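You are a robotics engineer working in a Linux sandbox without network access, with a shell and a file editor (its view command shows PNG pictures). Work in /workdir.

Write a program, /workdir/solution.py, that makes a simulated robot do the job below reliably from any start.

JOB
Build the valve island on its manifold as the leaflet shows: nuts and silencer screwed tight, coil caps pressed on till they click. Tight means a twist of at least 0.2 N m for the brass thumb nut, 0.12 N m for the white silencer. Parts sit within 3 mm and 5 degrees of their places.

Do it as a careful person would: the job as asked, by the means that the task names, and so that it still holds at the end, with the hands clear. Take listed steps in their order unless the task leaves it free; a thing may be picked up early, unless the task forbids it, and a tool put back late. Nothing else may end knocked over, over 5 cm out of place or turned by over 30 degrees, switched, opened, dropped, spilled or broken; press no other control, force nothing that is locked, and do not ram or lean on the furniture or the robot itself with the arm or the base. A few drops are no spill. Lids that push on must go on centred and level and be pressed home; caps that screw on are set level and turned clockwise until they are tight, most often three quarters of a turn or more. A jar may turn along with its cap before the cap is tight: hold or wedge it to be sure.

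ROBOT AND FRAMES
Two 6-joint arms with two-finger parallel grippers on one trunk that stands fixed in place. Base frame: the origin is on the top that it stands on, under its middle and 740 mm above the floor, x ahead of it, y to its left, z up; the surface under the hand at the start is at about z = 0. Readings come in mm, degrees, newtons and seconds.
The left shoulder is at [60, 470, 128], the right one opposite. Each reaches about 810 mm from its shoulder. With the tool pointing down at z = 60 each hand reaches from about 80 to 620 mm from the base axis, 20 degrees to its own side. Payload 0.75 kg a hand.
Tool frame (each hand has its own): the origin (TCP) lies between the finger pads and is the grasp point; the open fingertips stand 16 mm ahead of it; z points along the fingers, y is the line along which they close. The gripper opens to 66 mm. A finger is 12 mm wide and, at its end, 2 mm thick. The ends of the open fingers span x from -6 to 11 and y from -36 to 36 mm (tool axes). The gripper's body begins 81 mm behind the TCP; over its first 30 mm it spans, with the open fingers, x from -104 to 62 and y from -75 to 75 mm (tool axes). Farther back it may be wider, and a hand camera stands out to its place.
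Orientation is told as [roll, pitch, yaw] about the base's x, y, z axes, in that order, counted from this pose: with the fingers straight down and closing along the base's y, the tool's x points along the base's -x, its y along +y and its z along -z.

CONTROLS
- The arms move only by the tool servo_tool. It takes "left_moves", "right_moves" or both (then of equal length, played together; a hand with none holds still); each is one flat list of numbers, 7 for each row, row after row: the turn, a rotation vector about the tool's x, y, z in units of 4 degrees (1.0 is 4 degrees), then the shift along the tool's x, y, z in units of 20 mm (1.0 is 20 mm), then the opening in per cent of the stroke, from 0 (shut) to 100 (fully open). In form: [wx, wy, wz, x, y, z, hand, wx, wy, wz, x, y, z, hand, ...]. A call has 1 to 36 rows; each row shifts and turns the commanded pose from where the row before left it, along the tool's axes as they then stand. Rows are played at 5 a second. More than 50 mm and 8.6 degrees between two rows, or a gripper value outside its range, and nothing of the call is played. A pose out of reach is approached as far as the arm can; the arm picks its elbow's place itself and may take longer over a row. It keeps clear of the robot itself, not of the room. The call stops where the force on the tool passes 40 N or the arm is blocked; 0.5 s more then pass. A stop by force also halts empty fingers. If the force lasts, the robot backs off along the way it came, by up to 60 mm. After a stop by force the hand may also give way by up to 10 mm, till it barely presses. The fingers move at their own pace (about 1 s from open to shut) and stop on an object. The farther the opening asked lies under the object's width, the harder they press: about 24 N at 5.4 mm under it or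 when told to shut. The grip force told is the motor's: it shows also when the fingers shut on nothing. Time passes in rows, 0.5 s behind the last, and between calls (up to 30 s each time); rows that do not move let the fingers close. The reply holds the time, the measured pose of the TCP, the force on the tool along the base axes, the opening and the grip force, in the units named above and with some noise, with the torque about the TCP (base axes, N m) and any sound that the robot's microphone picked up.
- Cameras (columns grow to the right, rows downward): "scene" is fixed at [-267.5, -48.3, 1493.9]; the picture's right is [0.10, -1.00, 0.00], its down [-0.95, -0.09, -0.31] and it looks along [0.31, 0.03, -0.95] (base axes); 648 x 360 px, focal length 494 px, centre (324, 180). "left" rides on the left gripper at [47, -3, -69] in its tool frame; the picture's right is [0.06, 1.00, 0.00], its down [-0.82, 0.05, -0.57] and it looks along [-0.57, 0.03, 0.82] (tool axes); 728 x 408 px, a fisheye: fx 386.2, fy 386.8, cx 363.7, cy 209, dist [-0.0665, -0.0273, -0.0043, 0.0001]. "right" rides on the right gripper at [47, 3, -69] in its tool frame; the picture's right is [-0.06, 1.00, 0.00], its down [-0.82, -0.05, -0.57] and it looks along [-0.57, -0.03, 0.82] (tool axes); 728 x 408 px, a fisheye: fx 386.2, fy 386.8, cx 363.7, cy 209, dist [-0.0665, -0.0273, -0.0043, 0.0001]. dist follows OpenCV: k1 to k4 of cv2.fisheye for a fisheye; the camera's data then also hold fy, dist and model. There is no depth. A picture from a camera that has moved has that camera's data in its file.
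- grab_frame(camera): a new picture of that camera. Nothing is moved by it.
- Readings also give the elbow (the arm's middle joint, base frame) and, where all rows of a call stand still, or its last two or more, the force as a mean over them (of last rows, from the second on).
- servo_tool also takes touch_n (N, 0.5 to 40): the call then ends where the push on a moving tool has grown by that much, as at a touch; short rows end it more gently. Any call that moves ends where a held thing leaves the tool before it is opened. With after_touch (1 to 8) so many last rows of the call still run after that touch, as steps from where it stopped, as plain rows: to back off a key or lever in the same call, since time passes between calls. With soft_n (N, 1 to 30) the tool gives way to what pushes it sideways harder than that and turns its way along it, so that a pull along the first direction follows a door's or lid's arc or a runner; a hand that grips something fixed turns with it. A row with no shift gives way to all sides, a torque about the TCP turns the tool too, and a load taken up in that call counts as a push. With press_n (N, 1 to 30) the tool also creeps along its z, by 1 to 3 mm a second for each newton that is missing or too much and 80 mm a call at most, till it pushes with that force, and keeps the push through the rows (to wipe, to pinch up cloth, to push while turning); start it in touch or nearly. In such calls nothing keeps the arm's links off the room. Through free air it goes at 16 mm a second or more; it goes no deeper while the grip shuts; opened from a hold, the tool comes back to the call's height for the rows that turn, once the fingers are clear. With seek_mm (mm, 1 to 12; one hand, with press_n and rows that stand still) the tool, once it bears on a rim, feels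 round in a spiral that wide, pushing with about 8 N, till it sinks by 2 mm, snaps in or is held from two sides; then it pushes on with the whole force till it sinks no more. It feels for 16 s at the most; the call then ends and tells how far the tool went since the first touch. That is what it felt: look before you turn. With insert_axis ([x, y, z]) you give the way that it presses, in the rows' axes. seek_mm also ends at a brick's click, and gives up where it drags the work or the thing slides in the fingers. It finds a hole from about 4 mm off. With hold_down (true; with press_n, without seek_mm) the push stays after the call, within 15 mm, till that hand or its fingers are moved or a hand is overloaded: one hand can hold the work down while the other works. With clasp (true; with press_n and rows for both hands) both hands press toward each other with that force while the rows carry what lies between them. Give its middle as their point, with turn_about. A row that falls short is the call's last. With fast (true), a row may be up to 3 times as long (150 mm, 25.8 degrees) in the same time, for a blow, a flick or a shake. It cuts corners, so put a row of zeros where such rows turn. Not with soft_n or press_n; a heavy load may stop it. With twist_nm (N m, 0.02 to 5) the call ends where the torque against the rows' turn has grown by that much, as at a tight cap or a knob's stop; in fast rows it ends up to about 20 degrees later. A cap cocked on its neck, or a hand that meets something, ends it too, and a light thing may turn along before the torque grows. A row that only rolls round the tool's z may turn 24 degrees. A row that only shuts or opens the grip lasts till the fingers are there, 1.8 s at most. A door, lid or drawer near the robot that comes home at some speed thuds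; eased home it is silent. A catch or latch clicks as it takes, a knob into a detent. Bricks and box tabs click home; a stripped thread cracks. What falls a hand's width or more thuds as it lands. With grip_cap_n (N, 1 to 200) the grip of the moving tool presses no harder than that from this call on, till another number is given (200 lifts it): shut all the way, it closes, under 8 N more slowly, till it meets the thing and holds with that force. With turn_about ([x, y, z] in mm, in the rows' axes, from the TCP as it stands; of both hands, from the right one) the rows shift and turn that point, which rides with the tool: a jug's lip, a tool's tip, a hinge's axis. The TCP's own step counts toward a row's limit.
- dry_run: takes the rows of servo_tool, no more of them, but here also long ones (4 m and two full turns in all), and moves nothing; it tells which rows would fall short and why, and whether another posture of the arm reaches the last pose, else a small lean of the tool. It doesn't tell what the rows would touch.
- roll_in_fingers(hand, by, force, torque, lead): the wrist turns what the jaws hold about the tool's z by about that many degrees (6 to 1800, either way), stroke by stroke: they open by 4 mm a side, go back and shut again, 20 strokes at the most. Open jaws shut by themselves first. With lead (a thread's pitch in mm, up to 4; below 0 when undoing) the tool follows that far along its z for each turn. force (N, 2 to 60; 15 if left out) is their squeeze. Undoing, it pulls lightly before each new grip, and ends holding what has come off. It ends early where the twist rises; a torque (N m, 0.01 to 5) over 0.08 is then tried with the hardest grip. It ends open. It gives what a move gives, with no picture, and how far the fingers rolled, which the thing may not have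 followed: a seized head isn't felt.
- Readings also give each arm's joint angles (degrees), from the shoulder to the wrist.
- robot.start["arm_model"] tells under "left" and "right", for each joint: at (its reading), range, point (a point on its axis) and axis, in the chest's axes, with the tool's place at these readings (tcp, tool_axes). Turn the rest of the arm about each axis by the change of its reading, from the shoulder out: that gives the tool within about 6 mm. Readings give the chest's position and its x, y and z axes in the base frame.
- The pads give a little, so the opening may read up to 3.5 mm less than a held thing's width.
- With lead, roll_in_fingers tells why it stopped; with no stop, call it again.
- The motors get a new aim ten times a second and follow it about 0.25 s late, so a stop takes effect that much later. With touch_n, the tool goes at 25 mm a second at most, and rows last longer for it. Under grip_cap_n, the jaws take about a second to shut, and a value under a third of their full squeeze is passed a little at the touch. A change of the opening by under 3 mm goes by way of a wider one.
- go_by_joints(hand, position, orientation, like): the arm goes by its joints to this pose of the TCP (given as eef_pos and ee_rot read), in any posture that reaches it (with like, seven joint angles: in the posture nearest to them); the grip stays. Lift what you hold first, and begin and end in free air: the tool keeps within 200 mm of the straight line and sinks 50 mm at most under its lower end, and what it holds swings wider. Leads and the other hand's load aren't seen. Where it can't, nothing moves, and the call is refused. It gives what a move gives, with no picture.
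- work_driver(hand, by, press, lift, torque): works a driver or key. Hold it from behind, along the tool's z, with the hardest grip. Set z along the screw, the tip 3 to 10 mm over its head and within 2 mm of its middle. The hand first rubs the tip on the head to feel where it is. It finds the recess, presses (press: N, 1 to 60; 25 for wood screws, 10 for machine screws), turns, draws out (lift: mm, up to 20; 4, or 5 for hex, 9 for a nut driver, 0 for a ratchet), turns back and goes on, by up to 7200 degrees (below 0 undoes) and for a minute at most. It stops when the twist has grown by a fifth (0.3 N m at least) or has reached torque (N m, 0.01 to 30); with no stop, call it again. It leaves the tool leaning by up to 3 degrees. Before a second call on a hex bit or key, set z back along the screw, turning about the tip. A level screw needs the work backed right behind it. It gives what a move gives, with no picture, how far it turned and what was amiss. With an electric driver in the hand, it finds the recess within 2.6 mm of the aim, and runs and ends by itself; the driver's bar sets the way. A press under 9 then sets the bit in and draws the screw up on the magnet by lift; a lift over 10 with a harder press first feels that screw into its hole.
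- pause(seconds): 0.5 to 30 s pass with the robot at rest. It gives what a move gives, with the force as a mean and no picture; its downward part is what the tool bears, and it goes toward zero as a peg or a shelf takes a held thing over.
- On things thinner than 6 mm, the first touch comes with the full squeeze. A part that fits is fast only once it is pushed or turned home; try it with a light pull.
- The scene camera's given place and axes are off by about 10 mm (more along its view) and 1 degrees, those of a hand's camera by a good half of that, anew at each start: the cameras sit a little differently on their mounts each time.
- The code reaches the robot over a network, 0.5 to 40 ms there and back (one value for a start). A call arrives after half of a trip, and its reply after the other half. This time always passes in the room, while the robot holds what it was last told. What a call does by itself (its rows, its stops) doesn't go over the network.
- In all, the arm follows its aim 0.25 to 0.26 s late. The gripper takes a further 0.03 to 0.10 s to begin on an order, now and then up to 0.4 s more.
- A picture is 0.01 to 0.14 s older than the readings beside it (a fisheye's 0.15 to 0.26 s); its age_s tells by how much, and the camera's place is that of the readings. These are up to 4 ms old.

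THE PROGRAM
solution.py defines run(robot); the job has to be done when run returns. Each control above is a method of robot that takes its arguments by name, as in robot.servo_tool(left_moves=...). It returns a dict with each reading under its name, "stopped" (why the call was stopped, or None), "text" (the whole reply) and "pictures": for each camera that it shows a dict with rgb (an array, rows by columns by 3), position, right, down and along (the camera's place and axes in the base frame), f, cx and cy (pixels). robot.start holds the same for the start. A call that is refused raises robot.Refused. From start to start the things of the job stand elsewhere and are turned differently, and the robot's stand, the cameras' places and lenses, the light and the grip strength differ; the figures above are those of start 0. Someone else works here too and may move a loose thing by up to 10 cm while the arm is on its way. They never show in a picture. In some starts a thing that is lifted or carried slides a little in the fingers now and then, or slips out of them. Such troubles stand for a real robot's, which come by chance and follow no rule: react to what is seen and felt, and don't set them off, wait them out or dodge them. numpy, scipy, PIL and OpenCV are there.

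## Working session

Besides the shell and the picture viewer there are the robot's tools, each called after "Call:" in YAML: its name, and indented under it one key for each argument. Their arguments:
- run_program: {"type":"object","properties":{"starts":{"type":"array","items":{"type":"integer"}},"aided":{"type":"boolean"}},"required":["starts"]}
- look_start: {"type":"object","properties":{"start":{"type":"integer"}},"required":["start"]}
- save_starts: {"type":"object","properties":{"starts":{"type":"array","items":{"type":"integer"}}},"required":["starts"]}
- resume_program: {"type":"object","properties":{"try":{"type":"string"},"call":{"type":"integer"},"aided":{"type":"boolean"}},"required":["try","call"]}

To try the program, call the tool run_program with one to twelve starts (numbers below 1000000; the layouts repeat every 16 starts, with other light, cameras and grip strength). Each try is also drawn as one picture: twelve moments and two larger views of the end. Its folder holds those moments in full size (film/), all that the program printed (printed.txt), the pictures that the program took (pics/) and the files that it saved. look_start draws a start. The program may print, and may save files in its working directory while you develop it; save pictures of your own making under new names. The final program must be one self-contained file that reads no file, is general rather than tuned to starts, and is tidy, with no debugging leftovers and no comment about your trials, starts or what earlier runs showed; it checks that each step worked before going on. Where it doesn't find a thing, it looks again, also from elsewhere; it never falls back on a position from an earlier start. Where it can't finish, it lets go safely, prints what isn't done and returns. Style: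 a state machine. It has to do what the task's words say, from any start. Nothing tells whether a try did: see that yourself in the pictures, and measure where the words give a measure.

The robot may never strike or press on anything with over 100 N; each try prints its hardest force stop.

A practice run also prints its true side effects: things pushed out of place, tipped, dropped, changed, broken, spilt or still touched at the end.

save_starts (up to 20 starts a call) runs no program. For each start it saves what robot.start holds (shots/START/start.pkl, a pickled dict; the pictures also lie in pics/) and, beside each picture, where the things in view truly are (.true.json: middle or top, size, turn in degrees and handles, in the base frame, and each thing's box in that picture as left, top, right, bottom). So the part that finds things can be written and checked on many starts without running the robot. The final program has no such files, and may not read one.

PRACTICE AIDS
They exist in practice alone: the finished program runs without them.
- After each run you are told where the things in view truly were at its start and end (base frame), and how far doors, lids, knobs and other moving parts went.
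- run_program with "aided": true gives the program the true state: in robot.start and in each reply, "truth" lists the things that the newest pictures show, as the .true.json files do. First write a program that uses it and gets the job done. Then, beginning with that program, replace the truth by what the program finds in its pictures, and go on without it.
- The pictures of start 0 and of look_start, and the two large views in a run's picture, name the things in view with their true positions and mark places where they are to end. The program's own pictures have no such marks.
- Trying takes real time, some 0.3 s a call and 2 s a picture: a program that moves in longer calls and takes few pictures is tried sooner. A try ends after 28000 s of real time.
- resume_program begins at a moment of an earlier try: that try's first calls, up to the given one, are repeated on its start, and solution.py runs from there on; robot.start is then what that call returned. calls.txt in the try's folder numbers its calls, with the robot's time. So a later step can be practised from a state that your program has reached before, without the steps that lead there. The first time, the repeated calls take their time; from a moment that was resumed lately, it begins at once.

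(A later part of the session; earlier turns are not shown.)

```bash
cd /workdir; cat src/e_plan.py
```

```text
from d_arm import *


# ------------------------------------------------------------------------------------------------- planning

SUPPLE_REACH = 586.0  # With the wrist farther from the shoulder, the arm is too stiff and sticky to fit a part.


@dataclass(eq=False)
class Part:
    kind: Kind
    pose: np.ndarray
    mounted: bool = False
    fast: bool = False  # Whether it has clicked home or is tight.
    turns: float = 0.0  # How far it has been turned since it was set on its thread.
    confirmed: bool = False  # Whether it has just been seen from several sides.
    dropped: bool = False  # Whether it may have fallen over.
    tried: list = field(default_factory=list)  # The tool's poses with which it was not taken.


def best_views(pictures, kind, pose, things):
    """Up to three of the pictures, which show a part at this pose largest."""
    shown = [len(picture.edge_rows(kind.shape, pose, things, 3)) / np.linalg.norm(picture.eye - pose[:3, 3])
             for picture in pictures]
    return [pictures[i] for i in np.argsort(shown)[::-1][:3] if shown[i] > 0.4 * max(shown)]


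def find_parts(pictures, kind, count, things, least, shunned=(), near=None):
    """Up to so many parts of this kind with at least that support, besides the known things and the shunned poses."""
    tried, found = list(shunned), []
    seeds = spot_bar(pictures, things) if kind is BAR else [
        seed for height in {0, kind.raised} for seed in spot(pictures, kind, height, things, near)]
    for _, seed in sorted(seeds, key=lambda seed: -seed[0]):
        if len(found) >= count + 8 or sum(each.support > 0.65 for each in found) >= count:
            break
        if (any(apart(seed, pose) < max(12, 0.15 * kind.length) for pose in tried)
                or kind is not BAR and clearance(apply(seed, [3 * UP]), things) < 6):
            continue
        tried.append(seed)
        views = best_views(pictures, kind, seed, things)
        if views:
            found.append(identify(views, kind, seed, things))
    parts = []
    for each in sorted(found, key=lambda each: -each.support):
        if each.support > least and all(apart(each.pose, part.pose) > 0.8 * kind.width for part in parts):
            parts.append(Part(kind, each.pose))
    return parts[:count]


def can_lie(kind, pose, things):
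    """Whether a part at this pose is neither in the place of a known one nor deep in anything."""
    same = [thing for thing in things if thing[0] is kind.shape]
    return clearance(apply(pose, [kind.middle * UP]), same) > 0 and clearance(apply(pose, kind.points), things) > -5.5


def find_fallen(pictures, kind, things, last=None):
    """A list with the part that may have been dropped, however it lies; it is looked for near its last pose, if any."""
    seeds, found = [] if last is None else [last], []
    for _, seed in sorted(spot_fallen(pictures, kind, things, last), key=lambda seed: -seed[0]):
        if all(np.linalg.norm((seed - other)[:3, 3]) > 15 for other in seeds):
            seeds.append(seed)
    trials = [(seed, False) for seed in seeds[:14]] + [(seed, True) for seed in seeds[:5] if kind is not BAR]
    for seed, slanted in trials:
        others = around(seed, things, 60 + kind.length / 2)
        views = best_views(pictures, kind, seed, others)
        if views and not any(each.evidence > (100 if each.support > 0.72 else 300) for each in found):
            fits = [] if slanted else [identify(views, kind, seed, others)]
            fits += [] if kind is BAR else [examine_fallen(views, kind, seed, others, slanted)]
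            found += [each for each in fits if can_lie(kind, each.pose, others)]
    found = [each for each in found if each.support > 0.56 and each.evidence > 35]
    return [Part(kind, likeliest(found, kind, things).pose, dropped=True)] if found else []


class BareTable:
    """The places of the table that some picture has shown bare."""

    def __init__(self):
        xs, ys = (np.arange(low, high, 3) for low, high in TABLE.T)
        self.points = grid(xs, ys, [0]).reshape(len(xs), len(ys), 3)
        self.bare = np.zeros((len(xs), len(ys)), bool)

    def add(self, picture):
        colours, seen = picture.colours(self.points)
        rough = cv2.morphologyEx(colours.mean(2), cv2.MORPH_GRADIENT, np.ones((3, 3)))
        near = np.linalg.norm(self.points - picture.eye, axis=2) < 520
        even = seen & near & (rough < 0.07) & (np.ptp(colours, axis=2) < 0.07) & (np.abs(colours.mean(2) - 0.95) < 0.3)
        self.bare |= cv2.erode(even.astype(np.uint8), np.ones((5, 5))) > 0

    def at(self, points):
        cells = np.clip(np.round((points[:, :2] - TABLE[0]) / 3).astype(int), 0, np.array(self.bare.shape) - 1)
        return self.bare[tuple(cells.T)]


def around(pose, things, radius=170.0):
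    """The things that a hand at this pose might touch."""
    return [(shape, own) for shape, own in things if apart(pose, own) < radius + np.linalg.norm(shape.bounds)]


def alike(kind, pose):
    """The poses in which the part would stand just as in this one."""
    count = kind.ends or 12
    return [pose @ turn(2, 2 * np.pi * k / count) for k in range(count)]


def lean_and_yaw(tool):
    """Splits the tool's turn into a yaw of the upright tool and the rotation vector that then leans it."""
    lean = turn_onto(-UP, tool[:3, 2])
    return lean, heading(from_vector([*-lean, 0, 0, 0]) @ tool @ DOWN)


def crossing(arm, goal, via, step):
    """The tool's poses on a level way to over the goal, straight but for a bend over via, with the wrist in range."""
    (lean, yaw), (last_lean, last_yaw) = lean_and_yaw(arm.meant), lean_and_yaw(goal)
    change = arm.calibration.joints(goal) - arm.goal
    swing = last_yaw - yaw + 2 * np.pi * np.round((change[0] - change[5] - last_yaw + yaw) / (2 * np.pi))
    corners = np.array([arm.meant[:2, 3], *([] if via is None else [via]), goal[:2, 3]])
    along = np.r_[0, np.cumsum(np.linalg.norm(np.diff(corners, axis=0), axis=1) + 1e-6)]
    count = 2 + int(max(along[-1] / step, abs(swing) / (7 * DEG), np.linalg.norm(last_lean - lean) / (4 * DEG)))
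    height, poses = min(arm.meant[2, 3], goal[2, 3]), []
    for share in np.linspace(0, 1, count):
        x, y = (np.interp(share * along[-1], along, values) for values in corners.T)
        leaned = from_vector([*lean + share * (last_lean - lean), x, y, height])
        poses.append(leaned @ turn(2, yaw + share * swing) @ DOWN)
    return poses


def clear_lift(arm, pose, points, things, floor, margin):
    """How far the pose must be lifted for these points of the tool to clear the things, and the room then left."""
    points, things, most = apply(pose, points), around(pose, things), min(arm.headroom(pose), 330 - pose[2, 3])
    lift = max(0, floor - points[:, 2].min())
    while True:
        lift = min(lift, most)
        room = min(clearance(points + lift * UP, things, margin), points[:, 2].min() + lift - 5)
        if room >= margin or lift == most:
            return lift, room
        lift += max(6, margin - room)


def route(arm, goal, points, things, floor, step, margin=15.0):
    """The poses of a way to the goal that keeps these points of the tool over the floor and clear of the things."""
    best, least = None, np.inf
    for via in (None, *itertools.product((-220, -120, 0), (-340, -200, 0, 200, 340))):
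        poses, lifts = crossing(arm, goal, via, step), []
        cost = step * len(poses) + 60 * (via is not None)
        for pose in poses:
            if cost < least:
                lift, room = clear_lift(arm, pose, points, things, floor, margin)
                cost += step * lift / 100 + 8 * (margin - room) if room > 2 else np.inf
                lifts.append(lift)
        if cost < least:
            for end, pose in ((0, arm.meant), (-1, goal)):
                lifts[end] = max(lifts[end], pose[2, 3] - poses[end][2, 3])
            slopes = 16 * np.abs(np.subtract.outer(range(len(poses)), range(len(poses))))
            lifts = np.minimum((lifts - slopes).max(1), [arm.headroom(pose) for pose in poses])
            poses = [shift(z=lift) @ pose for lift, pose in zip(lifts, poses)]
            if all(map(arm.reaches, poses[1:-1])):
                best, least = poses, cost
    if best is None:
        raise Trouble(f"the {arm.side} arm has no free way")
    return best


def standing(pose):
    """The pose without a tilt that is too small to matter."""
    return level(pose) if upright(pose) else pose


def clears_table(tool, width):
    """Whether the fingertips at most touch the table, and the rest of the hand stays well over it."""
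    points = apply(tool, hand_points(width))
    return points[:, 2].min() > -3 and points[np.linalg.norm(points - tool[:3, 3], axis=1) > 60, 2].min() > 10


@dataclass(eq=False)
class Grasp:
    """A way to take a part; grip and reach are the tool's poses in the part's frame."""
    arm: Arm
    part: Part
    grip: np.ndarray  # Once the fingers have straightened the part.
    reach: np.ndarray  # As they come down.
    span: int  # The part's size between them.
    depth: float  # How far they go down beside it.
    score: float
    fitting: bool = False  # Whether the part can be fitted when held so.

    @property
    def width(self):
        square = min(1.0, self.grip[:3, 1] @ self.reach[:3, 1])
        return round(self.span / square + 16 * np.sqrt(1 - square ** 2))

    @property
    def drags(self):
        """Whether the part is taken too far from its middle to be lifted."""
        return self.part.kind is BAR and abs(self.grip[0, 3]) > 25

    @property
    def tool(self):
        """The tool's pose for taking the part, lifted where an open finger would do more than touch the table."""
        tool, table = standing(self.part.pose) @ self.reach, np.clip(self.part.pose[2, 3], -1.5, 0) - 1
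        return shift(z=max(0, table - apply(tool, hand_points(self.width + 10))[:, 2].min())) @ tool

    def room(self, things):
        """The room round the open hand as it takes the part, and the opening that leaves the most."""
        tool, openings = shift(z=3) @ self.tool, [min(self.width + gap, Arm.STROKE) for gap in (16, 10, 6)]
        return max((min((each - self.width) / 2, clearance(apply(tool, hand_points(each)), things)), each)
                   for each in openings)

    def landing(self):
        """How to lay the part down: upright (0) if the hand can, else half-way there (1), else as it lies (2)."""
        kind = self.part.kind
        for rank, posture in enumerate(kind.postures[:2]):
            for pose in alike(kind, posture) + ([] if kind.falls else alike(kind, kind.lying(DOWN))):
                if abs((pose @ self.grip)[2, 1]) < 0.1 and clears_table(pose @ self.grip, self.span + 8):
                    return rank, pose
        return 2, kind.lying(self.tool @ inverse(self.grip))


def upright_grasps(arm, part, pitches, awkward):
    """Square grasps by the middle; the awkward ones are skewed or off the middle, for parts that are hard to get at."""
    kind, places, skews, hold = part.kind, part.kind.places, (0,), part.kind.hold
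    yaws = range(0, 360, 30 if not kind.ends else 90 if awkward and kind is COIL else 180)
    if awkward and kind is BAR:
        places = (-115, -100, -70, -40, 40, 70, 100, 115)
    elif awkward:
        places = [0, *(sign * place for sign in (-1, 1) for place in (0.28 * kind.length, kind.length / 2 - 7))]
        hold = max(hold, kind.top - 10, 1)
        skews = (0, -20, 20, -38, 38) if kind.ends else (0,)
    for yaw, pitch, place, skew in itertools.product(yaws, sorted({*pitches, *kind.leans}), places, skews):
        along = shift(x=place) @ turn(2, yaw * DEG) if kind.length > 50 else turn(2, yaw * DEG) @ shift(x=place)
        span, height = (PLUG_SPAN, PIN_TOP) if kind is COIL and yaw % 180 else (kind.width, hold)
        grip = shift(z=height + 4 * abs(np.sin(pitch * DEG))) @ along @ turn(1, pitch * DEG) @ DOWN @ shift(*-TIPS)
        cost = abs(pitch) / (8 if pitch in kind.leans else 4) + min(abs(place), 20) / 8 + abs(skew) / 8
        yield Grasp(arm, part, grip, about(apply(grip, TIPS), turn(2, skew * DEG)) @ grip, span, kind.top - height,
                    -cost, pitch in kind.leans and not awkward)


def fallen_grasps(arm, part):
    """Grasps on the handles of a part that lies anyhow, with the fingers closing level."""
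    kind = part.kind
    for (x, z, axis, span), pose in itertools.product(kind.handles, alike(kind, part.pose)):
        middle, across = apply(pose, (x, 0, z)), pose[:3, axis]
        if abs(across[2]) > (0.65 if kind.ends or axis == 2 else 0.27):
            continue
        for sign, pitch in itertools.product((1, -1), steps(60, 7.5)):
            yaw = np.arctan2(-sign * across[0], sign * across[1])
            tool = tool_pose(middle, yaw, pitch * DEG) @ shift(*4 * UP - TIPS)
            straight = about(middle, from_vector([*turn_onto(sign * across, tool[:3, 1]), 0, 0, 0])) @ part.pose
            grip = inverse(straight) @ tool
            if kind.shape.distance(apply(grip, hand_points(span + 4))).min() > 0.5:
                cost = abs(pitch) / 20 + np.hypot(x, z - kind.top / 2) / 20 + 4 * abs(across[2])
                fitting = kind is SILENCER and grip[2, 2] < -0.55
                yield Grasp(arm, part, grip, inverse(part.pose) @ tool, span, 20, -cost, fitting)


def grasps(arms, part, things, pitches=(0, -15, 15, -30, 30, -45, 45, -60, 60), awkward=False):
    """The ways to take the part where it is, best first."""
    found, things = [], around(part.pose, things, 170 + part.kind.length / 2)
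    stands = tilt(part.pose) < 25 * DEG if awkward else upright(part.pose)
    for arm in arms if stands or not awkward else ():
        for grasp in upright_grasps(arm, part, pitches, awkward) if stands else fallen_grasps(arm, part):
            tool = grasp.tool
            in_reach = arm.headroom(tool) > 50 and arm.reaches(tool) and arm.reaches(shift(z=50) @ tool)
            if in_reach and clears_table(tool, grasp.span):
                room = grasp.room(things)[0]
                strain = (max(0, abs(arm.calibration.joints(tool)[5]) / DEG - 135) / 10
                          + max(0, np.linalg.norm(arm.wrist(tool)) - 565) / 6)
                failed = sum(max(0, tool[:3, 0] @ other[:3, 0]) ** 4 for other in part.tried)
                grasp.score += min(room, 6) - strain - 3 * failed
                found += [grasp] if room > 1 else []
    return sorted(found, key=lambda grasp: -grasp.score)


def room_to_put(arm, span, tool, things, above):
    """How much room the opened hand has at this pose; below zero if it cannot come down there from above."""
    if not (arm.reaches(tool) and arm.reaches(shift(z=above) @ tool)):
        return -1.0
    return clearance(apply(shift(z=4) @ tool, hand_points(span + 8)), things, 8)


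def turning_pose(arm, kind, seat):
    """The upright pose on a round part's axis with the last joint at zero."""
    pose = tool_pose(seat[:3, 3] + (kind.hold + 16) * UP)
    return pose @ turn(2, -arm.calibration.joints(pose)[5])


def best_seat(arm, kind, grip, seat, things):
    """Of the ways round that the part may sit, the one that suits this grip best: (room, pose)."""
    if kind.twist and not arm.reaches(shift(z=40) @ turning_pose(arm, kind, seat)):
        return -1.0, seat
    things = around(seat, things)
    options = [(room_to_put(arm, kind.width, pose @ grip, things, kind.entry + 17), pose) for pose in alike(kind, seat)
               if np.linalg.norm(arm.wrist(shift(z=kind.entry) @ pose @ grip)) < SUPPLE_REACH]
    return max(options, key=lambda option: option[0] + np.cos(heading(option[1] @ grip @ DOWN)), default=(-1.0, seat))


def fits_directly(grasp, seat, things):
    return grasp.fitting and best_seat(grasp.arm, grasp.part.kind, grasp.grip, seat, things)[0] > 1


def detour(grasp, seat, things):
    """How far from its seat this grasp leaves the part: 0 if it fits it, 1 if it moves it, more if it turns it over."""
    if fits_directly(grasp, seat, things):
        return 0
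    return 1 if upright(grasp.part.pose) else 2 + grasp.landing()[0]


def drag_spots(grasp, things):
    """The poses to which the bar can be drawn along itself or swung about its far end, nearest first."""
    start, sign = standing(grasp.part.pose), np.sign(grasp.grip[0, 3])
    least = min(clearance(apply(start, BAR.points), things), 3) - 1
    moves = itertools.product(range(0, 140, 20), steps(24, 3))
    for pull, swing in sorted(moves, key=lambda move: move[0] + 5 * abs(move[1])):
        pose = start @ shift(x=sign * pull) @ about((-sign * BAR.length / 2, 0, 0), turn(2, swing * DEG))
        if all(clearance(apply(each, BAR.points), things) > least
               and room_to_put(grasp.arm, BAR.width, each @ grasp.grip, things, 50) > 1
               for each in straight_way(start, pose, 10)):
            yield pose


def rest_spots(grasp, rest, things):
    """The poses in which the bar can be laid on its rest."""
    for pose in alike(BAR, shift(z=REST_HEIGHT) @ rest @ grasp.landing()[1]):
        if (room_to_put(grasp.arm, BAR.width, pose @ grasp.grip, things, 60) > 3
                and clearance(apply(shift(z=3) @ pose, BAR.points), things) > 2):
            yield pose


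def table_spots(grasp, taker, seat, things, bare):
    """The poses on the bare table where the part can be laid within the reach of the taker, handiest first."""
    arm, kind, posture = grasp.arm, grasp.part.kind, grasp.landing()[1]
    places = grid(np.arange(-330, 120, 8), steps(500, 8), [0])
    places = places[bare.at(places) & (arm.radius(places) > 260) & (taker.radius(places) > 260)]
    far = np.maximum(arm.radius(places), taker.radius(places))
    ways = np.linalg.norm(places - seat[:3, 3], axis=1) + np.linalg.norm(places - grasp.part.pose[:3, 3], axis=1)
    cramped = np.maximum(150 - np.linalg.norm(places - arm.calibration.base[:3, 3], axis=1), 0)
    places = places[far < 600][np.argsort((np.maximum(far, 500) + 0.1 * ways + cramped)[far < 600])]
    outline = grid(steps(kind.length / 2 + 3, 3), steps(kind.width / 2 + 9, 3), [0])
    margin = 40 if grasp.part.dropped else 15
    for place, yaw in itertools.product(places, np.arange(0, 360, 30) * DEG):
        pose = shift(*place) @ turn(2, yaw)
        if (bare.at(apply(pose, outline)).all() and clearance(apply(pose @ posture, kind.points), things, 50) > margin
                and room_to_put(arm, grasp.span, pose @ posture @ grasp.grip, things, 60) > 5):
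            yield pose @ posture
```

```bash
cd /workdir; cat t71.py; echo ------; cat t72.py; echo ------; cat x_170.py; echo -----; cat v/m037.txt; nproc
```

```text
"""rebuilds the calibration of a final-build try from its pictures"""
import sys,glob,os,json,pickle,importlib.util,numpy as np,cv2,time,build
src=build.source(); import types; m=types.ModuleType('sol'); sys.modules['sol']=m; exec(compile(src,'sol','exec'),m.__dict__)
np.set_printoptions(precision=2,suppress=True)
S=pickle.load(open(sorted(glob.glob('/workdir/shots/*/start.pkl'))[0],'rb'))
def load(f):
    d=json.load(open(f[:-3]+'json')); d['rgb']=cv2.imread(f)[...,::-1].copy(); return d
def job_of(run):
    job=m.Job(types.SimpleNamespace(start=S))
    for arm in job.arms:
        fs=sorted(glob.glob(f'{run}/pics/*_{arm.side}.png'),key=lambda f:int(os.path.basename(f).split('_')[0]))[1:]; c=arm.calibration
        c.see_fingers([(load(fs[0]),23),(load(fs[1]),66)])
        for f in fs[2:8]:
            d=load(f); p=c.picture(d,66); v=[(p,m.MANIFOLD)]
            if not c.sightings: r=m.find_manifold(p)
            else:
                o=m.steps(20,2); r=m.fit(v,m.scan(v,[m.turn(2,y*m.DEG) for y in m.steps(4,2)],m.grid(o,o,[0]),2,every=3)[0][1],m.spread(3,15),reaches=(12,10,8,6,4,3,2,2))
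            if r.support>.68: c.see_manifold(d,p,r)
    job.fixed={m.ROBOT:job.arms[0].calibration.base,m.MANIFOLD:np.eye(4),m.LEAFLET:m.shift(x=120)@m.LEAFLET_LEAN}
    return job
def pic(job,run,n,width=66):
    f=glob.glob(f'{run}/pics/{n:03d}_*.png')[0]; arm=job.arms['right' in f]; return arm.calibration.picture(load(f),width)
------
from t71 import *
run='runs/037_start192'; job=job_of(run); job.parts=[m.Part(k,s,mounted=True) for k,s in job.steps[:10]]; job.steps=job.steps[10:]
arm=job.arm=job.arms[1]; p=pic(job,run,563,25); tool=p.pose@m.inverse(arm.calibration.mount)
print('tool',tool[:3,3],m.lean_and_yaw(tool)[0]/m.DEG)
pose=m.shift(*m.apply(tool,m.TIPS)+(4,0,-6)*np.array([0,1,1])); pads=tool@m.shift(4,0,12); v=[(p,m.NUT.shape)]
for a in m.steps(70,10):
    T=pads@m.turn(1,a*m.DEG)@m.inverse(pads)@pose
    s=m.scan(v,[T],m.grid(m.steps(10,.7),[0],m.steps(10,.7))@tool[:3,:3].T,2.5,every=3)[0]; f=m.fit(v,s[1],m.spread(2,1.5))
    print(a,round(s[0],2),round(f.support,2),f.points,f.pose[:3,3],round(m.tilt(f.pose)/m.DEG))
ps=[pic(job,run,n) for n in (599,602,605,608)]; t=time.time()
r=m.find_fallen(ps,m.NUT,job.things(),m.shift(0,-120,40)); print(r[0].pose,time.time()-t); pickle.dump(r[0].pose,open('v/nut192.pkl','wb'))
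part=r[0]; gs=list(m.fallen_grasps(arm,part)); th=job.things()
for g in sorted(gs,key=lambda g:-g.room(th)[0])[:8]: print(g.span,g.tool[:3,2],g.room(th),arm.reaches(g.tool),m.clears_table(g.tool,g.span),arm.headroom(g.tool))
------
import glob as _g
def run(robot):
    rec = Rec(robot, 0); REC[:] = [rec]; QUIET[0] += 1
    S = _pk.load(open(sorted(_g.glob('/workdir/shots/*/start.pkl'))[0], 'rb')); rec.start = S
    def load(f):
        d = _js.load(open(f[:-3] + 'json')); d['rgb'] = cv2.imread(f)[..., ::-1].copy(); return d
    job = Job(rec)
    for arm in job.arms:
        fs = sorted(_g.glob(f'/workdir/runs/030_start170/pics/*_{arm.side}.png'))[1:]; c = arm.calibration
        c.see_fingers([(load(fs[0]), 23), (load(fs[1]), 66)])
        for f in fs[2:8]:
            d = load(f); p = c.picture(d, 66); v = [(p, MANIFOLD)]
            if not c.sightings: r = find_manifold(p)
            else:
                o = steps(20, 2); r = fit(v, scan(v, [turn(2, y * DEG) for y in steps(4, 2)], grid(o, o, [0]), 2, every=3)[0][1], spread(3, 15), reaches=(12, 10, 8, 6, 4, 3, 2, 2))
            if r.support > .68: c.see_manifold(d, p, r)
        LOG('sightings', len(c.sightings))
    QUIET[0] -= 1
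    reply = rec.pause(seconds=0.5)
    for arm in job.arms: arm.read(reply); arm.opening = arm.width; arm.name_aim()
    job.fixed = {ROBOT: job.arms[0].calibration.base, MANIFOLD: np.eye(4), LEAFLET: shift(x=120) @ LEAFLET_LEAN}
    job.parts = [Part(k, s, mounted=True) for k, s in job.steps[:10]]; job.steps = job.steps[10:12]
    job.arm, job.calibrated, job.seat = job.arms[1], True, job.steps[0][1]
    job.part = Part(NUT, job.seat); job.parts.append(job.part)
    job.grasp = Grasp(job.arm, job.part, np.eye(4), np.eye(4), 25, 11, 0)
    try: job.run(job.check)
    except Exception: LOG(_tb.format_exc()); print(_tb.format_exc()[-600:])
    flush()
_tg = Job.tighten; _once = set()
def tighten(job):
    if job.part.kind not in _once and job.part.turns > job.part.kind.turns - .5: _once.add(job.part.kind); job.part.turns -= 2
    return _tg(job)
Job.tighten = tighten
-----
start193 nutL [ 0.3 -0.1 -0.3] tilt 0.6 s0.74 v6 | nutR [ 0.4  0.1 -0.3] tilt 1.0 s0.63 v6 | sil [ 0.9 -0.3  0.7] tilt 0.5 s0.28 v6
start194 nutL [-0.3 -1.   0.1] tilt 1.6 s0.72 v6 | nutR [ 0.4  0.1 -0.7] tilt 0.2 s0.70 v6 | sil [ 0.3 -0.1  1. ] tilt 0.1 s0.60 v6
start195 nutL [-0.6 -0.  -0.5] tilt 1.4 s0.90 v6 | nutR [-0.2 -0.  -0.4] tilt 0.8 s0.88 v6 | sil [0.2 0.1 1.2] tilt 0.2 s0.71 v6
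start196 nutL [-0.3 -1.   0.8] tilt 1.5 s0.76 v6 | nutR [ 0.1  0.1 -0.9] tilt 0.9 s0.90 v6 | sil [ 0.2 -0.3  0.9] tilt 0.2 s0.82 v6
start197 nutL [-0.2 -0.4 -0.2] tilt 1.5 s0.86 v6 | nutR [ 1.  1. -1.] tilt 1.8 s0.74 v6 | sil [0.6 0.6 1.2] tilt 0.9 s0.69 v6
start198 nutL [ 0.2  0.3 -1. ] tilt 1.8 s0.74 v6 | nutR [ 0.3  0.5 -0.1] tilt 0.3 s0.68 v6 | sil [0.1 0.8 1.1] tilt 0.1 s0.78 v6
start199 nutL [ 0.1 -0.9 -1.1] tilt 0.3 s0.53 v6 | nutR [ 0.3 -0.2 -1.1] tilt 0.5 s0.92 v6 | sil [0.  0.8 1.5] tilt 0.2 s0.79 v6
start200 nutL [ 0.1  0.1 -0.7] tilt 1.6 s0.79 v6 | nutR [ 0.3  0.5 -0.3] tilt 1.3 s0.55 v6 | sil [0.8 0.5 0.4] tilt 0.7 s0.47 v6
start201 nutL [ 0.4 -0.  -0.5] tilt 1.3 s0.87 v6 | nutR [ 0.6  0.2 -0.6] tilt 0.5 s0.72 v6 | sil [0.5 0.  0.9] tilt 0.5 s0.73 v6
2
```

```bash
cd /workdir; cat t11.py | head -60; echo ----; cat logs.py; echo ---; ls runs | tail -60; sed -n 1,200p src/b_shapes.py | grep -n "class Kind" 
```

```text
from logs import *
from dev import *
from c_vision import *
import fake,re
m=fake.load(); m.REC[:]=[None]
def job_of(run,call): return m._U(open(glob.glob(f'/workdir/runs/{run}*')[0]+f'/st/{call:04d}.pkl','rb')).load()[0]
def views(run,call,what):
    """pictures of a run with the best fitted pose of that kind, from the trace"""
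    job=job_of(run,call); S=shots(run); out={}; n=0
    for l in open(glob.glob(f'/workdir/runs/{run}*')[0]+'/trace.txt'):
        if l.startswith('  #'): n=int(l.split()[0][1:])
        x=re.match(r'\s+fit '+what+r' s([\d.]+) n\d+ at \[([^]]*)\] tilt ([\d.]+)',l)
        if x and n in S and n>=call:
            v=list(map(float,x[2].split())); s=float(x[1])-.05*float(x[3])
            if n not in out or out[n][0]<s:
                h,d,w=S[n]; cal=next(a for a in job.arms if a.side==h).calibration
                out[n]=s,cal.picture(d,w),shift(*v[:3])@turn(2,v[3]*DEG)
    return out
def crop(p,sh,T,c=(0,0,8),s=4,r=150):
    im=draw(p,[(sh,T)] if sh else [],s); u=(p.project(apply(T,c))*s).astype(int); y=np.clip(u[1]-r,0,408*s-2*r); x=np.clip(u[0]-r,0,728*s-2*r); return im[y:y+2*r,x:x+2*r]
if __name__=='__main__':
    V=views('014_start1',69,'brass nut'); print({k:round(v[0],2) for k,v in V.items()})
    save('a',tile([crop(p,None,T,s=3,r=180) for s,p,T in V.values()][:8],4))
----
import pickle,glob,sys,numpy as np
sys.path.insert(0,'/workdir/src')
from a_geometry import *
np.set_printoptions(precision=2,suppress=True,linewidth=220)
def log(run):
    f=open(glob.glob(f'/workdir/runs/{run}*')[0]+'/log.pks','rb'); L=[]
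    while True:
        try: L.append(pickle.load(f))
        except EOFError: return L
import cv2,json
def shots(run):
    """call number -> (side, picture data, width)"""
    d=glob.glob(f'/workdir/runs/{run}*')[0]; F=sorted(f for f in glob.glob(d+'/pics/*.png')); out={}; w={}
    J={f:json.load(open(f[:-3]+'json')) for f in F}; used=set()
    for n,name,kw,r,A in log(run):
        for h in SHOULDERS: w[h]=r.get(h+'_width',w.get(h))
        if name=='grab_frame' and kw['camera']!='scene':
            h=kw['camera']; p=dict(r['pictures'][h])
            c=[f for f in F if f not in used and f.endswith(h+'.png') and '/000_' not in f and np.abs(np.array(J[f].get('position',J[f].get('pos',[0,0,0])))-p['position']).max()<.11]
            if c: used.add(c[0]); p['rgb']=cv2.imread(c[0])[...,::-1].copy(); out[n]=h,p,w[h]
    return out
---
027_start120
027_start131
028_start132
028_start134
028_start137
028_start138
028_start140
028_start142
029_start144
029_start146
029_start151
029_start155
029_start156
029_start157
030_start160
030_start161
030_start162
030_start163
030_start164
030_start165
030_start166
030_start167
030_start168
030_start169
030_start170
030_start171
031_start172
031_start173
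031_start174
031_start175
031_start178
031_start180
031_start183
031_start185
031_start188
031_start189
031_start190
031_start191
032_start161
032_start162
032_start163
032_start165
032_start168
032_start170
033_start170
034_start170
035_start170
036_start170
037_start192
037_start193
037_start194
037_start195
037_start196
037_start197
037_start198
037_start199
037_start200
037_start201
037_start202
037_start203
```

```bash
cd /workdir; export OMP_NUM_THREADS=1 OPENBLAS_NUM_THREADS=1; cat ends2.py; python3 ends2.py 037 193 200; cat v/m037.txt | tail -3
```

```text
import sys,glob,cv2,numpy as np,os
ims=[]
for k in sys.argv[2:]:
    run=glob.glob(f'runs/{sys.argv[1]}_start{k}')[0]
    fs=sorted(glob.glob(f'{run}/pics/*_right.png'),key=lambda f:int(os.path.basename(f).split('_')[0]))
    im=cv2.imread(fs[-1])[:250]; im=(255*(im/255.)**.75).astype(np.uint8)
    cv2.putText(im,k,(10,240),0,.9,(0,0,255),2); ims.append(im)
cv2.imwrite('v/a.png',np.vstack([np.hstack(ims[i:i+2]) for i in range(0,len(ims),2)]))
start201 nutL [ 0.4 -0.  -0.5] tilt 1.3 s0.87 v6 | nutR [ 0.6  0.2 -0.6] tilt 0.5 s0.72 v6 | sil [0.5 0.  0.9] tilt 0.5 s0.73 v6
start202 nutL [ 0.1  0.  -0.3] tilt 1.0 s0.82 v6 | nutR [0.9 1.3 0.9] tilt 0.7 s0.59 v6 | sil [ 1.1 -0.1 -0.4] tilt 0.2 s0.70 v6
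start203 nutL [-0.5 -0.3 -0.3] tilt 1.2 s0.49 v6 | nutR [-0.3  0.5 -0.6] tilt 0.3 s0.73 v6 | sil [ 0.  -0.2  0.2] tilt 0.3 s0.62 v6
```

View /workdir/v/a.png

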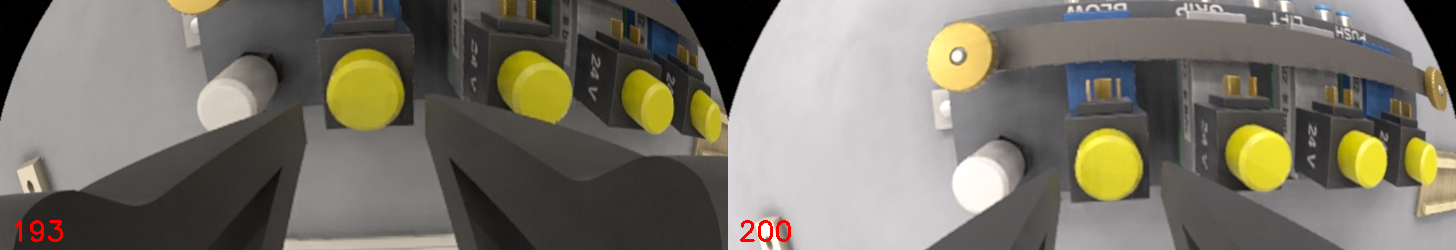

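```bash
cd /workdir; cat measure.py; cat runs/037_start193/printed.txt | head -20; grep -n "twist_nm" runs/037_start193/calls.txt | tail -12 | cut -c1-160
```

```text
"""measures nuts and silencer against the island in the saved pictures of a try"""
import sys,glob,os,json,pickle,importlib.util,numpy as np,cv2
sp=importlib.util.spec_from_file_location('sol','/workdir/old/final_030.py'); m=importlib.util.module_from_spec(sp); sys.modules['sol']=m; sp.loader.exec_module(m)
np.set_printoptions(precision=1,suppress=True)
S=pickle.load(open(sorted(glob.glob('/workdir/shots/*/start.pkl'))[0],'rb'))
def load(f):
    d=json.load(open(f[:-3]+'json')); d['rgb']=cv2.imread(f)[...,::-1].copy(); return d
steps=m.leaflet_steps()
for run in sys.argv[1:]:
    res={9:[],10:[],11:[]}; files={}; cal={}
    for side in ('left','right'):
        fs=sorted(glob.glob(f'{run}/pics/*_{side}.png'),key=lambda f:int(os.path.basename(f).split('_')[0]))
        fs=[f for f in fs if not os.path.basename(f).startswith('000')]
        c=m.Calibration(side,m.inverse(m.tool_reading(S,side))@m.camera_reading(S['pictures'][side]))
        c.see_fingers([(load(fs[0]),23),(load(fs[1]),66)])
        for f in fs[2:9]:
            d=load(f); p=c.picture(d,66); v=[(p,m.MANIFOLD)]
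            if not c.sightings: r=m.find_manifold(p)
            else:
                o=m.steps(20,2); r=m.fit(v,m.scan(v,[m.turn(2,y*m.DEG) for y in m.steps(4,2)],m.grid(o,o,[0]),2,every=3)[0][1],m.spread(3,15),reaches=(12,10,8,6,4,3,2,2))
            if r.support>.68: c.see_manifold(d,p,r)
        files[side],cal[side]=fs,c
    num=lambda f:int(os.path.basename(f).split('_')[0])
    late=sorted([(num(f),s,f) for s in files for f in files[s]])[-36:]
    base=[(m.MANIFOLD,np.eye(4))]+[(k.shape,T) for k,T in steps[:9]]
    rest=[(k.shape,T) for k,T in steps[9:]]
    pics=[]
    for n,s,f in late:
        p=cal[s].picture(load(f),30)
        r=m.fit([(p,m.Group(base))],np.eye(4),m.spread(.3,2),rest,reaches=(6,5,4,3,2,2))
        if r.support>.45 and r.points>120: p.pose=m.inverse(r.pose)@p.pose; pics.append(p)
    out=[]
    for i,name in ((9,'nutL'),(10,'nutR'),(11,'sil')):
        k,T=steps[i]; oth=base+[t for j,t in enumerate(rest) if j!=i-9]
        sh=[len(p.edge_rows(k.shape,T,oth))/np.linalg.norm(p.eye-T[:3,3]) for p in pics]
        v=[(pics[j],k.shape) for j in np.argsort(sh)[::-1][:6] if sh[j]>0]
        st=m.scan(v,[T],m.grid(m.steps(1.5,.75),m.steps(1.5,.75),m.steps(8,.5)),1.5,oth)[0][1]
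        r=m.fit(v,st,m.spread(2,1),oth)
        out.append(f"{name} {(r.pose-T)[:3,3]} tilt {m.tilt(r.pose)/m.DEG:.1f} s{r.support:.2f} v{len(v)}")
    print(run[-8:],' | '.join(out),flush=True)
Trouble: stopped in row 9 (right hand): the held thing left the tool; the commanded pose is now the measured one
The valve island is built.
```

```bash
cd /workdir; sed -n 1,382p src/b_shapes.py | sed -n 215,382p
```

```text
def robot_shape():
    """The mast, and the room that the robot keeps free round the arms' feet, in its base frame."""
    shape = Shape().post(-10, 0, (0, 45), 50).post(-10, 0, (45, 100), 38).post(-15, 0, (100, 700), 22)
    for x, y, _ in SHOULDERS.values():
        shape.post(x, y, (0, 92), 100).post(x, y, (92, 170), 55)
    return shape


TIPS = np.array([4.0, 0.0, 16.0])  # The point between the fingertips, in the tool's frame.


def finger_shape(width):
    """Three sharp edges of each finger, in the tool's frame."""
    shape = Shape()
    for sign in (-1, 1):
        y = sign * width / 2
        for start, end, out in (((9, y, 16), (-1, y, 16), UP),
                                ((-1.8, y + sign * 0.15, 14), (-15.6, y + sign * 4, -23.5), (-1, 0, 0)),
                                ((9.2, y + sign * 2.7, 14), (14, y + sign * 13.5, -10.5), (1, sign, 0))):
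            shape.line(start, end, -UP, 0, out, "dark")
    return shape


def finger_corners(width, sign, z):
    """The corners of a cut through one finger, in the tool's frame."""
    back = 16 - z
    return [(x, sign * (width / 2 + y), z) for x in (-1.2 - 0.37 * back, 9 + 0.2 * back)
            for y in (0.1 * back, 2 + 0.44 * back)]


@functools.lru_cache
def hand_points(width):
    """Points over the fingers, their rail, the two camera cases and the wrist, in the tool's frame."""
    boxes = [((-22, 22), (-77, 77), (-104, -79)), ((22, 60), (-11, 11), (-91, -71)),
             ((-112, -38), (-22, 22), (-138, -90)), ((-38, 38), (-38, 38), (-220, -104))]
    points = [grid(*(np.linspace(low, high, (high - low) // 18 + 2) for low, high in box)) for box in boxes]
    for sign, back in itertools.product((-1, 1), (0, 4, 9, 15, 22, 30, 39, 49, 60, 72)):
        ys = sign * (width / 2 + np.linspace(0.1 * back, min(2 + 0.44 * back, 28), 2 + back // 25))
        points.append(grid(np.linspace(-1.2 - 0.37 * back, 9 + 0.27 * back, 3 + back // 12), ys, [16 - back]))
    return np.concatenate(points)


def clearance(points, things, limit=20.0):
    """How near the points come to any of these (shape, pose) pairs, up to the limit."""
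    for shape, pose in things:
        (middle, half), local = shape.bounds, apply(inverse(pose), points)
        near = local[(np.abs(local - middle) < half + max(limit, 0)).all(1)]
        limit = min(limit, shape.distance(near).min()) if len(near) else limit
    return limit


MANIFOLD, LEAFLET, BAR_REST, ROBOT = manifold_shape(), leaflet_shape(), rest_shape(), robot_shape()
LEAFLET_LEAN = shift(z=4) @ turn(1, -61 * DEG)
TABLE = np.array([[-415.0, -590.0], [365.0, 590.0]])

# Colours against the table's grey: the ranges of red, green and blue as shares of the greatest, and of that.
COLOURS = {"green": ((0, 0.78), (1, 1), (0, 0.85), (0.25, 9)), "blue": ((0, 0.75), (0, 0.9), (1, 1), (0.3, 9)),
           "yellow": ((0.88, 1), (0.85, 1), (0, 0.62), (0.4, 9)), "brass": ((0.95, 1), (0.6, 1), (0, 0.78), (0.3, 9)),
           "white": ((0.85, 1), (0.85, 1), (0.8, 1), (1.05, 9)), "grey": ((0.85, 1), (0.85, 1), (0.85, 1), (0.62, 9)),
           "black": ((0.8, 1), (0.8, 1), (0.8, 1), (0, 0.85)), "steel": ((0.93, 1), (0.85, 1), (0.75, 1), (0.2, 1.3))}


@dataclass(eq=False)
class Kind:
    """A kind of part. Its frame is at its foot, with x along its length; the fingers close along its y."""
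    name: str
    count: int
    shape: Shape
    colour: str
    length: float
    width: float
    top: float
    ends: int  # How many turns about z leave it alike; 0 if it is round.
    patches: list  # Where its top shows its colour.
    middle: float  # How far over its foot the middle of its main body is.
    hold: float  # How far over its foot the fingertips take it.
    entry: float  # How far over its seat it first meets what guides it.
    handles: tuple  # Where a fallen one can be pinched: x, z, the axis that the fingers close along, and the span.
    falls: tuple = ()  # How else it can lie, as an axis and degrees; the first is half-way back to upright.
    places: tuple = (0,)  # Where along it the fingertips may take it.
    leans: tuple = (0, -15, 15)  # The hand's pitches in degrees with which it can be fitted.
    raised: float = 0.0  # How far over the table it may lie.
    short: float = 0.0  # How far over its seat it may stop before it is let go, screwed or pressed.
    twist: float = 0.0  # The twist in N m that makes it tight.
    turns: float = 0.0  # How many turns its thread takes.
    squeeze: float = 200.0  # The most that the fingers press while they turn it; they slip before its thread strips.

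    def points(self):
        """Points over its solids."""
        middle, half = self.shape.bounds
        points = middle + grid(*(np.linspace(-size, size, int(size / 3) + 2) for size in half))
        return points[self.shape.distance(points) < 2]

    def body(self):
        """Its main body alone, which looks alike several ways round."""
        zs, length, width = (2 * self.middle - self.top, self.top), self.length / 2, self.width / 2
        if self.ends:
            return Shape(2).box((-length, length), (-width, width), zs, "any")
        return Shape().post(0, 0, zs, width, "any")

    def twins(self):
        """The turns that leave its main body much the same, but not the whole part."""
        size = np.array([self.length, self.width, self.top])
        turns = [each for each in QUARTER_TURNS if np.abs(np.abs(each[:3, :3]) @ size - size).max() < 5.5]
        different = {np.rint(each[:3, :3] if self.ends else each[:3, 2]).astype(int).tobytes(): each for each in turns}
        return [about(self.middle * UP, each) for each in different.values()]

    def lying(self, pose):
        """The part turned as in this pose, with the middle of its body over the origin and touching the table."""
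        x, y, _ = apply(pose, self.middle * UP)
        return shift(-x, -y, -apply(pose, self.points)[:, 2].min()) @ pose

    def postures(self):
        return [np.eye(4)] + [self.lying(turn(axis, angle * DEG)) for axis, angle in self.falls]


def valve_kind(name, colour):
    return Kind(name, 2, valve_shape(), colour, length=70, width=26, top=VALVE_HEIGHT, ends=1,
                patches=list(itertools.product(range(-28, 9, 6), (-8, 0, 8))), middle=11.5, hold=10, entry=8,
                handles=((0, 12, 1, 26), (-18, 12, 1, 26), (18, 12, 1, 26), (TUBE_X, 46, 0, 9), (TUBE_X, 46, 1, 9)),
                falls=((1, -90), (0, 90), (0, -90), (1, 90), (1, -142)), places=(0, -6, 8, -14))


def ring(radius):
    return [(radius * np.cos(angle), radius * np.sin(angle)) for angle in np.arange(8) * np.pi / 4]


PLATE = Kind("seal plate", 4, plate_shape(), "green", length=70, width=26, top=PLATE_HEIGHT, ends=2,
             patches=list(itertools.product(range(-28, 29, 7), (-8.5, 8.5))), middle=2, hold=-1, entry=11,
             handles=((0, 2, 1, 26), (-22, 2, 1, 26), (22, 2, 1, 26), (0, 2, 2, 3), (-22, 2, 2, 3), (22, 2, 2, 3)),
             raised=14, short=3.5)
BLUE_VALVE, SILVER_VALVE = valve_kind("blue valve", "blue"), valve_kind("silver valve", "grey")
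BAR = Kind("clamp bar", 1, bar_shape(), "steel", length=268, width=16, top=BAR_HEIGHT, ends=2,
           patches=[(x, 0) for x in range(-108, 109, 9)], middle=4, hold=0.5,
           entry=STUD_TOP - DECK - PLATE_HEIGHT - VALVE_HEIGHT, handles=((0, 4, 1, 16),), leans=(-10,), raised=4)
NUT = Kind("brass nut", 2, nut_shape(), "brass", length=25, width=25, top=16, ends=0,
           patches=ring(8), middle=11, hold=5, entry=15, handles=((0, 11, 1, 25), (0, 8, 2, 16)),
           falls=((1, 90), (1, 50), (1, 180)), places=(-4,), short=6, twist=0.2, turns=6)
SILENCER = Kind("silencer", 1, silencer_shape(), "white", length=23, width=23, top=51, ends=0,
                patches=ring(5), middle=34, hold=35, entry=8, handles=((0, 38, 1, 23),),
                falls=((1, 90), (1, 180)), places=(-4,), short=3.5, twist=0.12, turns=3, squeeze=24)
COIL = Kind("coil", 4, coil_shape(), "black", length=28, width=26, top=COIL_HEIGHT, ends=1,
            patches=ring(9), middle=15, hold=13, entry=TUBE_TOP - VALVE_HEIGHT,
            handles=((0, 15, 1, 26), (0, 15, 2, 30)), falls=((1, 90), (0, 90), (0, -90), (1, 180), (1, -56)))
CAP = Kind("coil cap", 4, cap_shape(), "yellow", length=19, width=19, top=14, ends=0,
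           patches=[(0, 0), *ring(3)], middle=7, hold=3, entry=10, handles=((0, 7, 1, 19), (0, 7, 2, 14)),
           falls=((1, 90), (1, 180)), short=3)
KINDS = (PLATE, BLUE_VALVE, CAP, NUT, BAR, COIL, SILENCER, SILVER_VALVE)


def leaflet_steps():
    """The kinds of part and their seats in the world, in the leaflet's order."""
    plate_top = DECK + PLATE_HEIGHT
    valve_top = plate_top + VALVE_HEIGHT
    valves = (BLUE_VALVE, SILVER_VALVE, SILVER_VALVE, BLUE_VALVE)
    return [*((PLATE, shift(0, y, DECK)) for y in STATIONS),
            *((kind, shift(0, y, plate_top)) for kind, y in zip(valves, STATIONS)),
            (BAR, shift(STUD_X, 0, valve_top) @ turn(2, np.pi / 2)),
            *((NUT, shift(STUD_X, y, valve_top + BAR_HEIGHT)) for y in (STUD_Y, -STUD_Y)),
            (SILENCER, shift(*EXHAUST, DECK - 8)),
            *((COIL, shift(TUBE_X, y, valve_top)) for y in STATIONS),
            *((CAP, shift(TUBE_X, y, valve_top + COIL_HEIGHT)) for y in STATIONS)]
```

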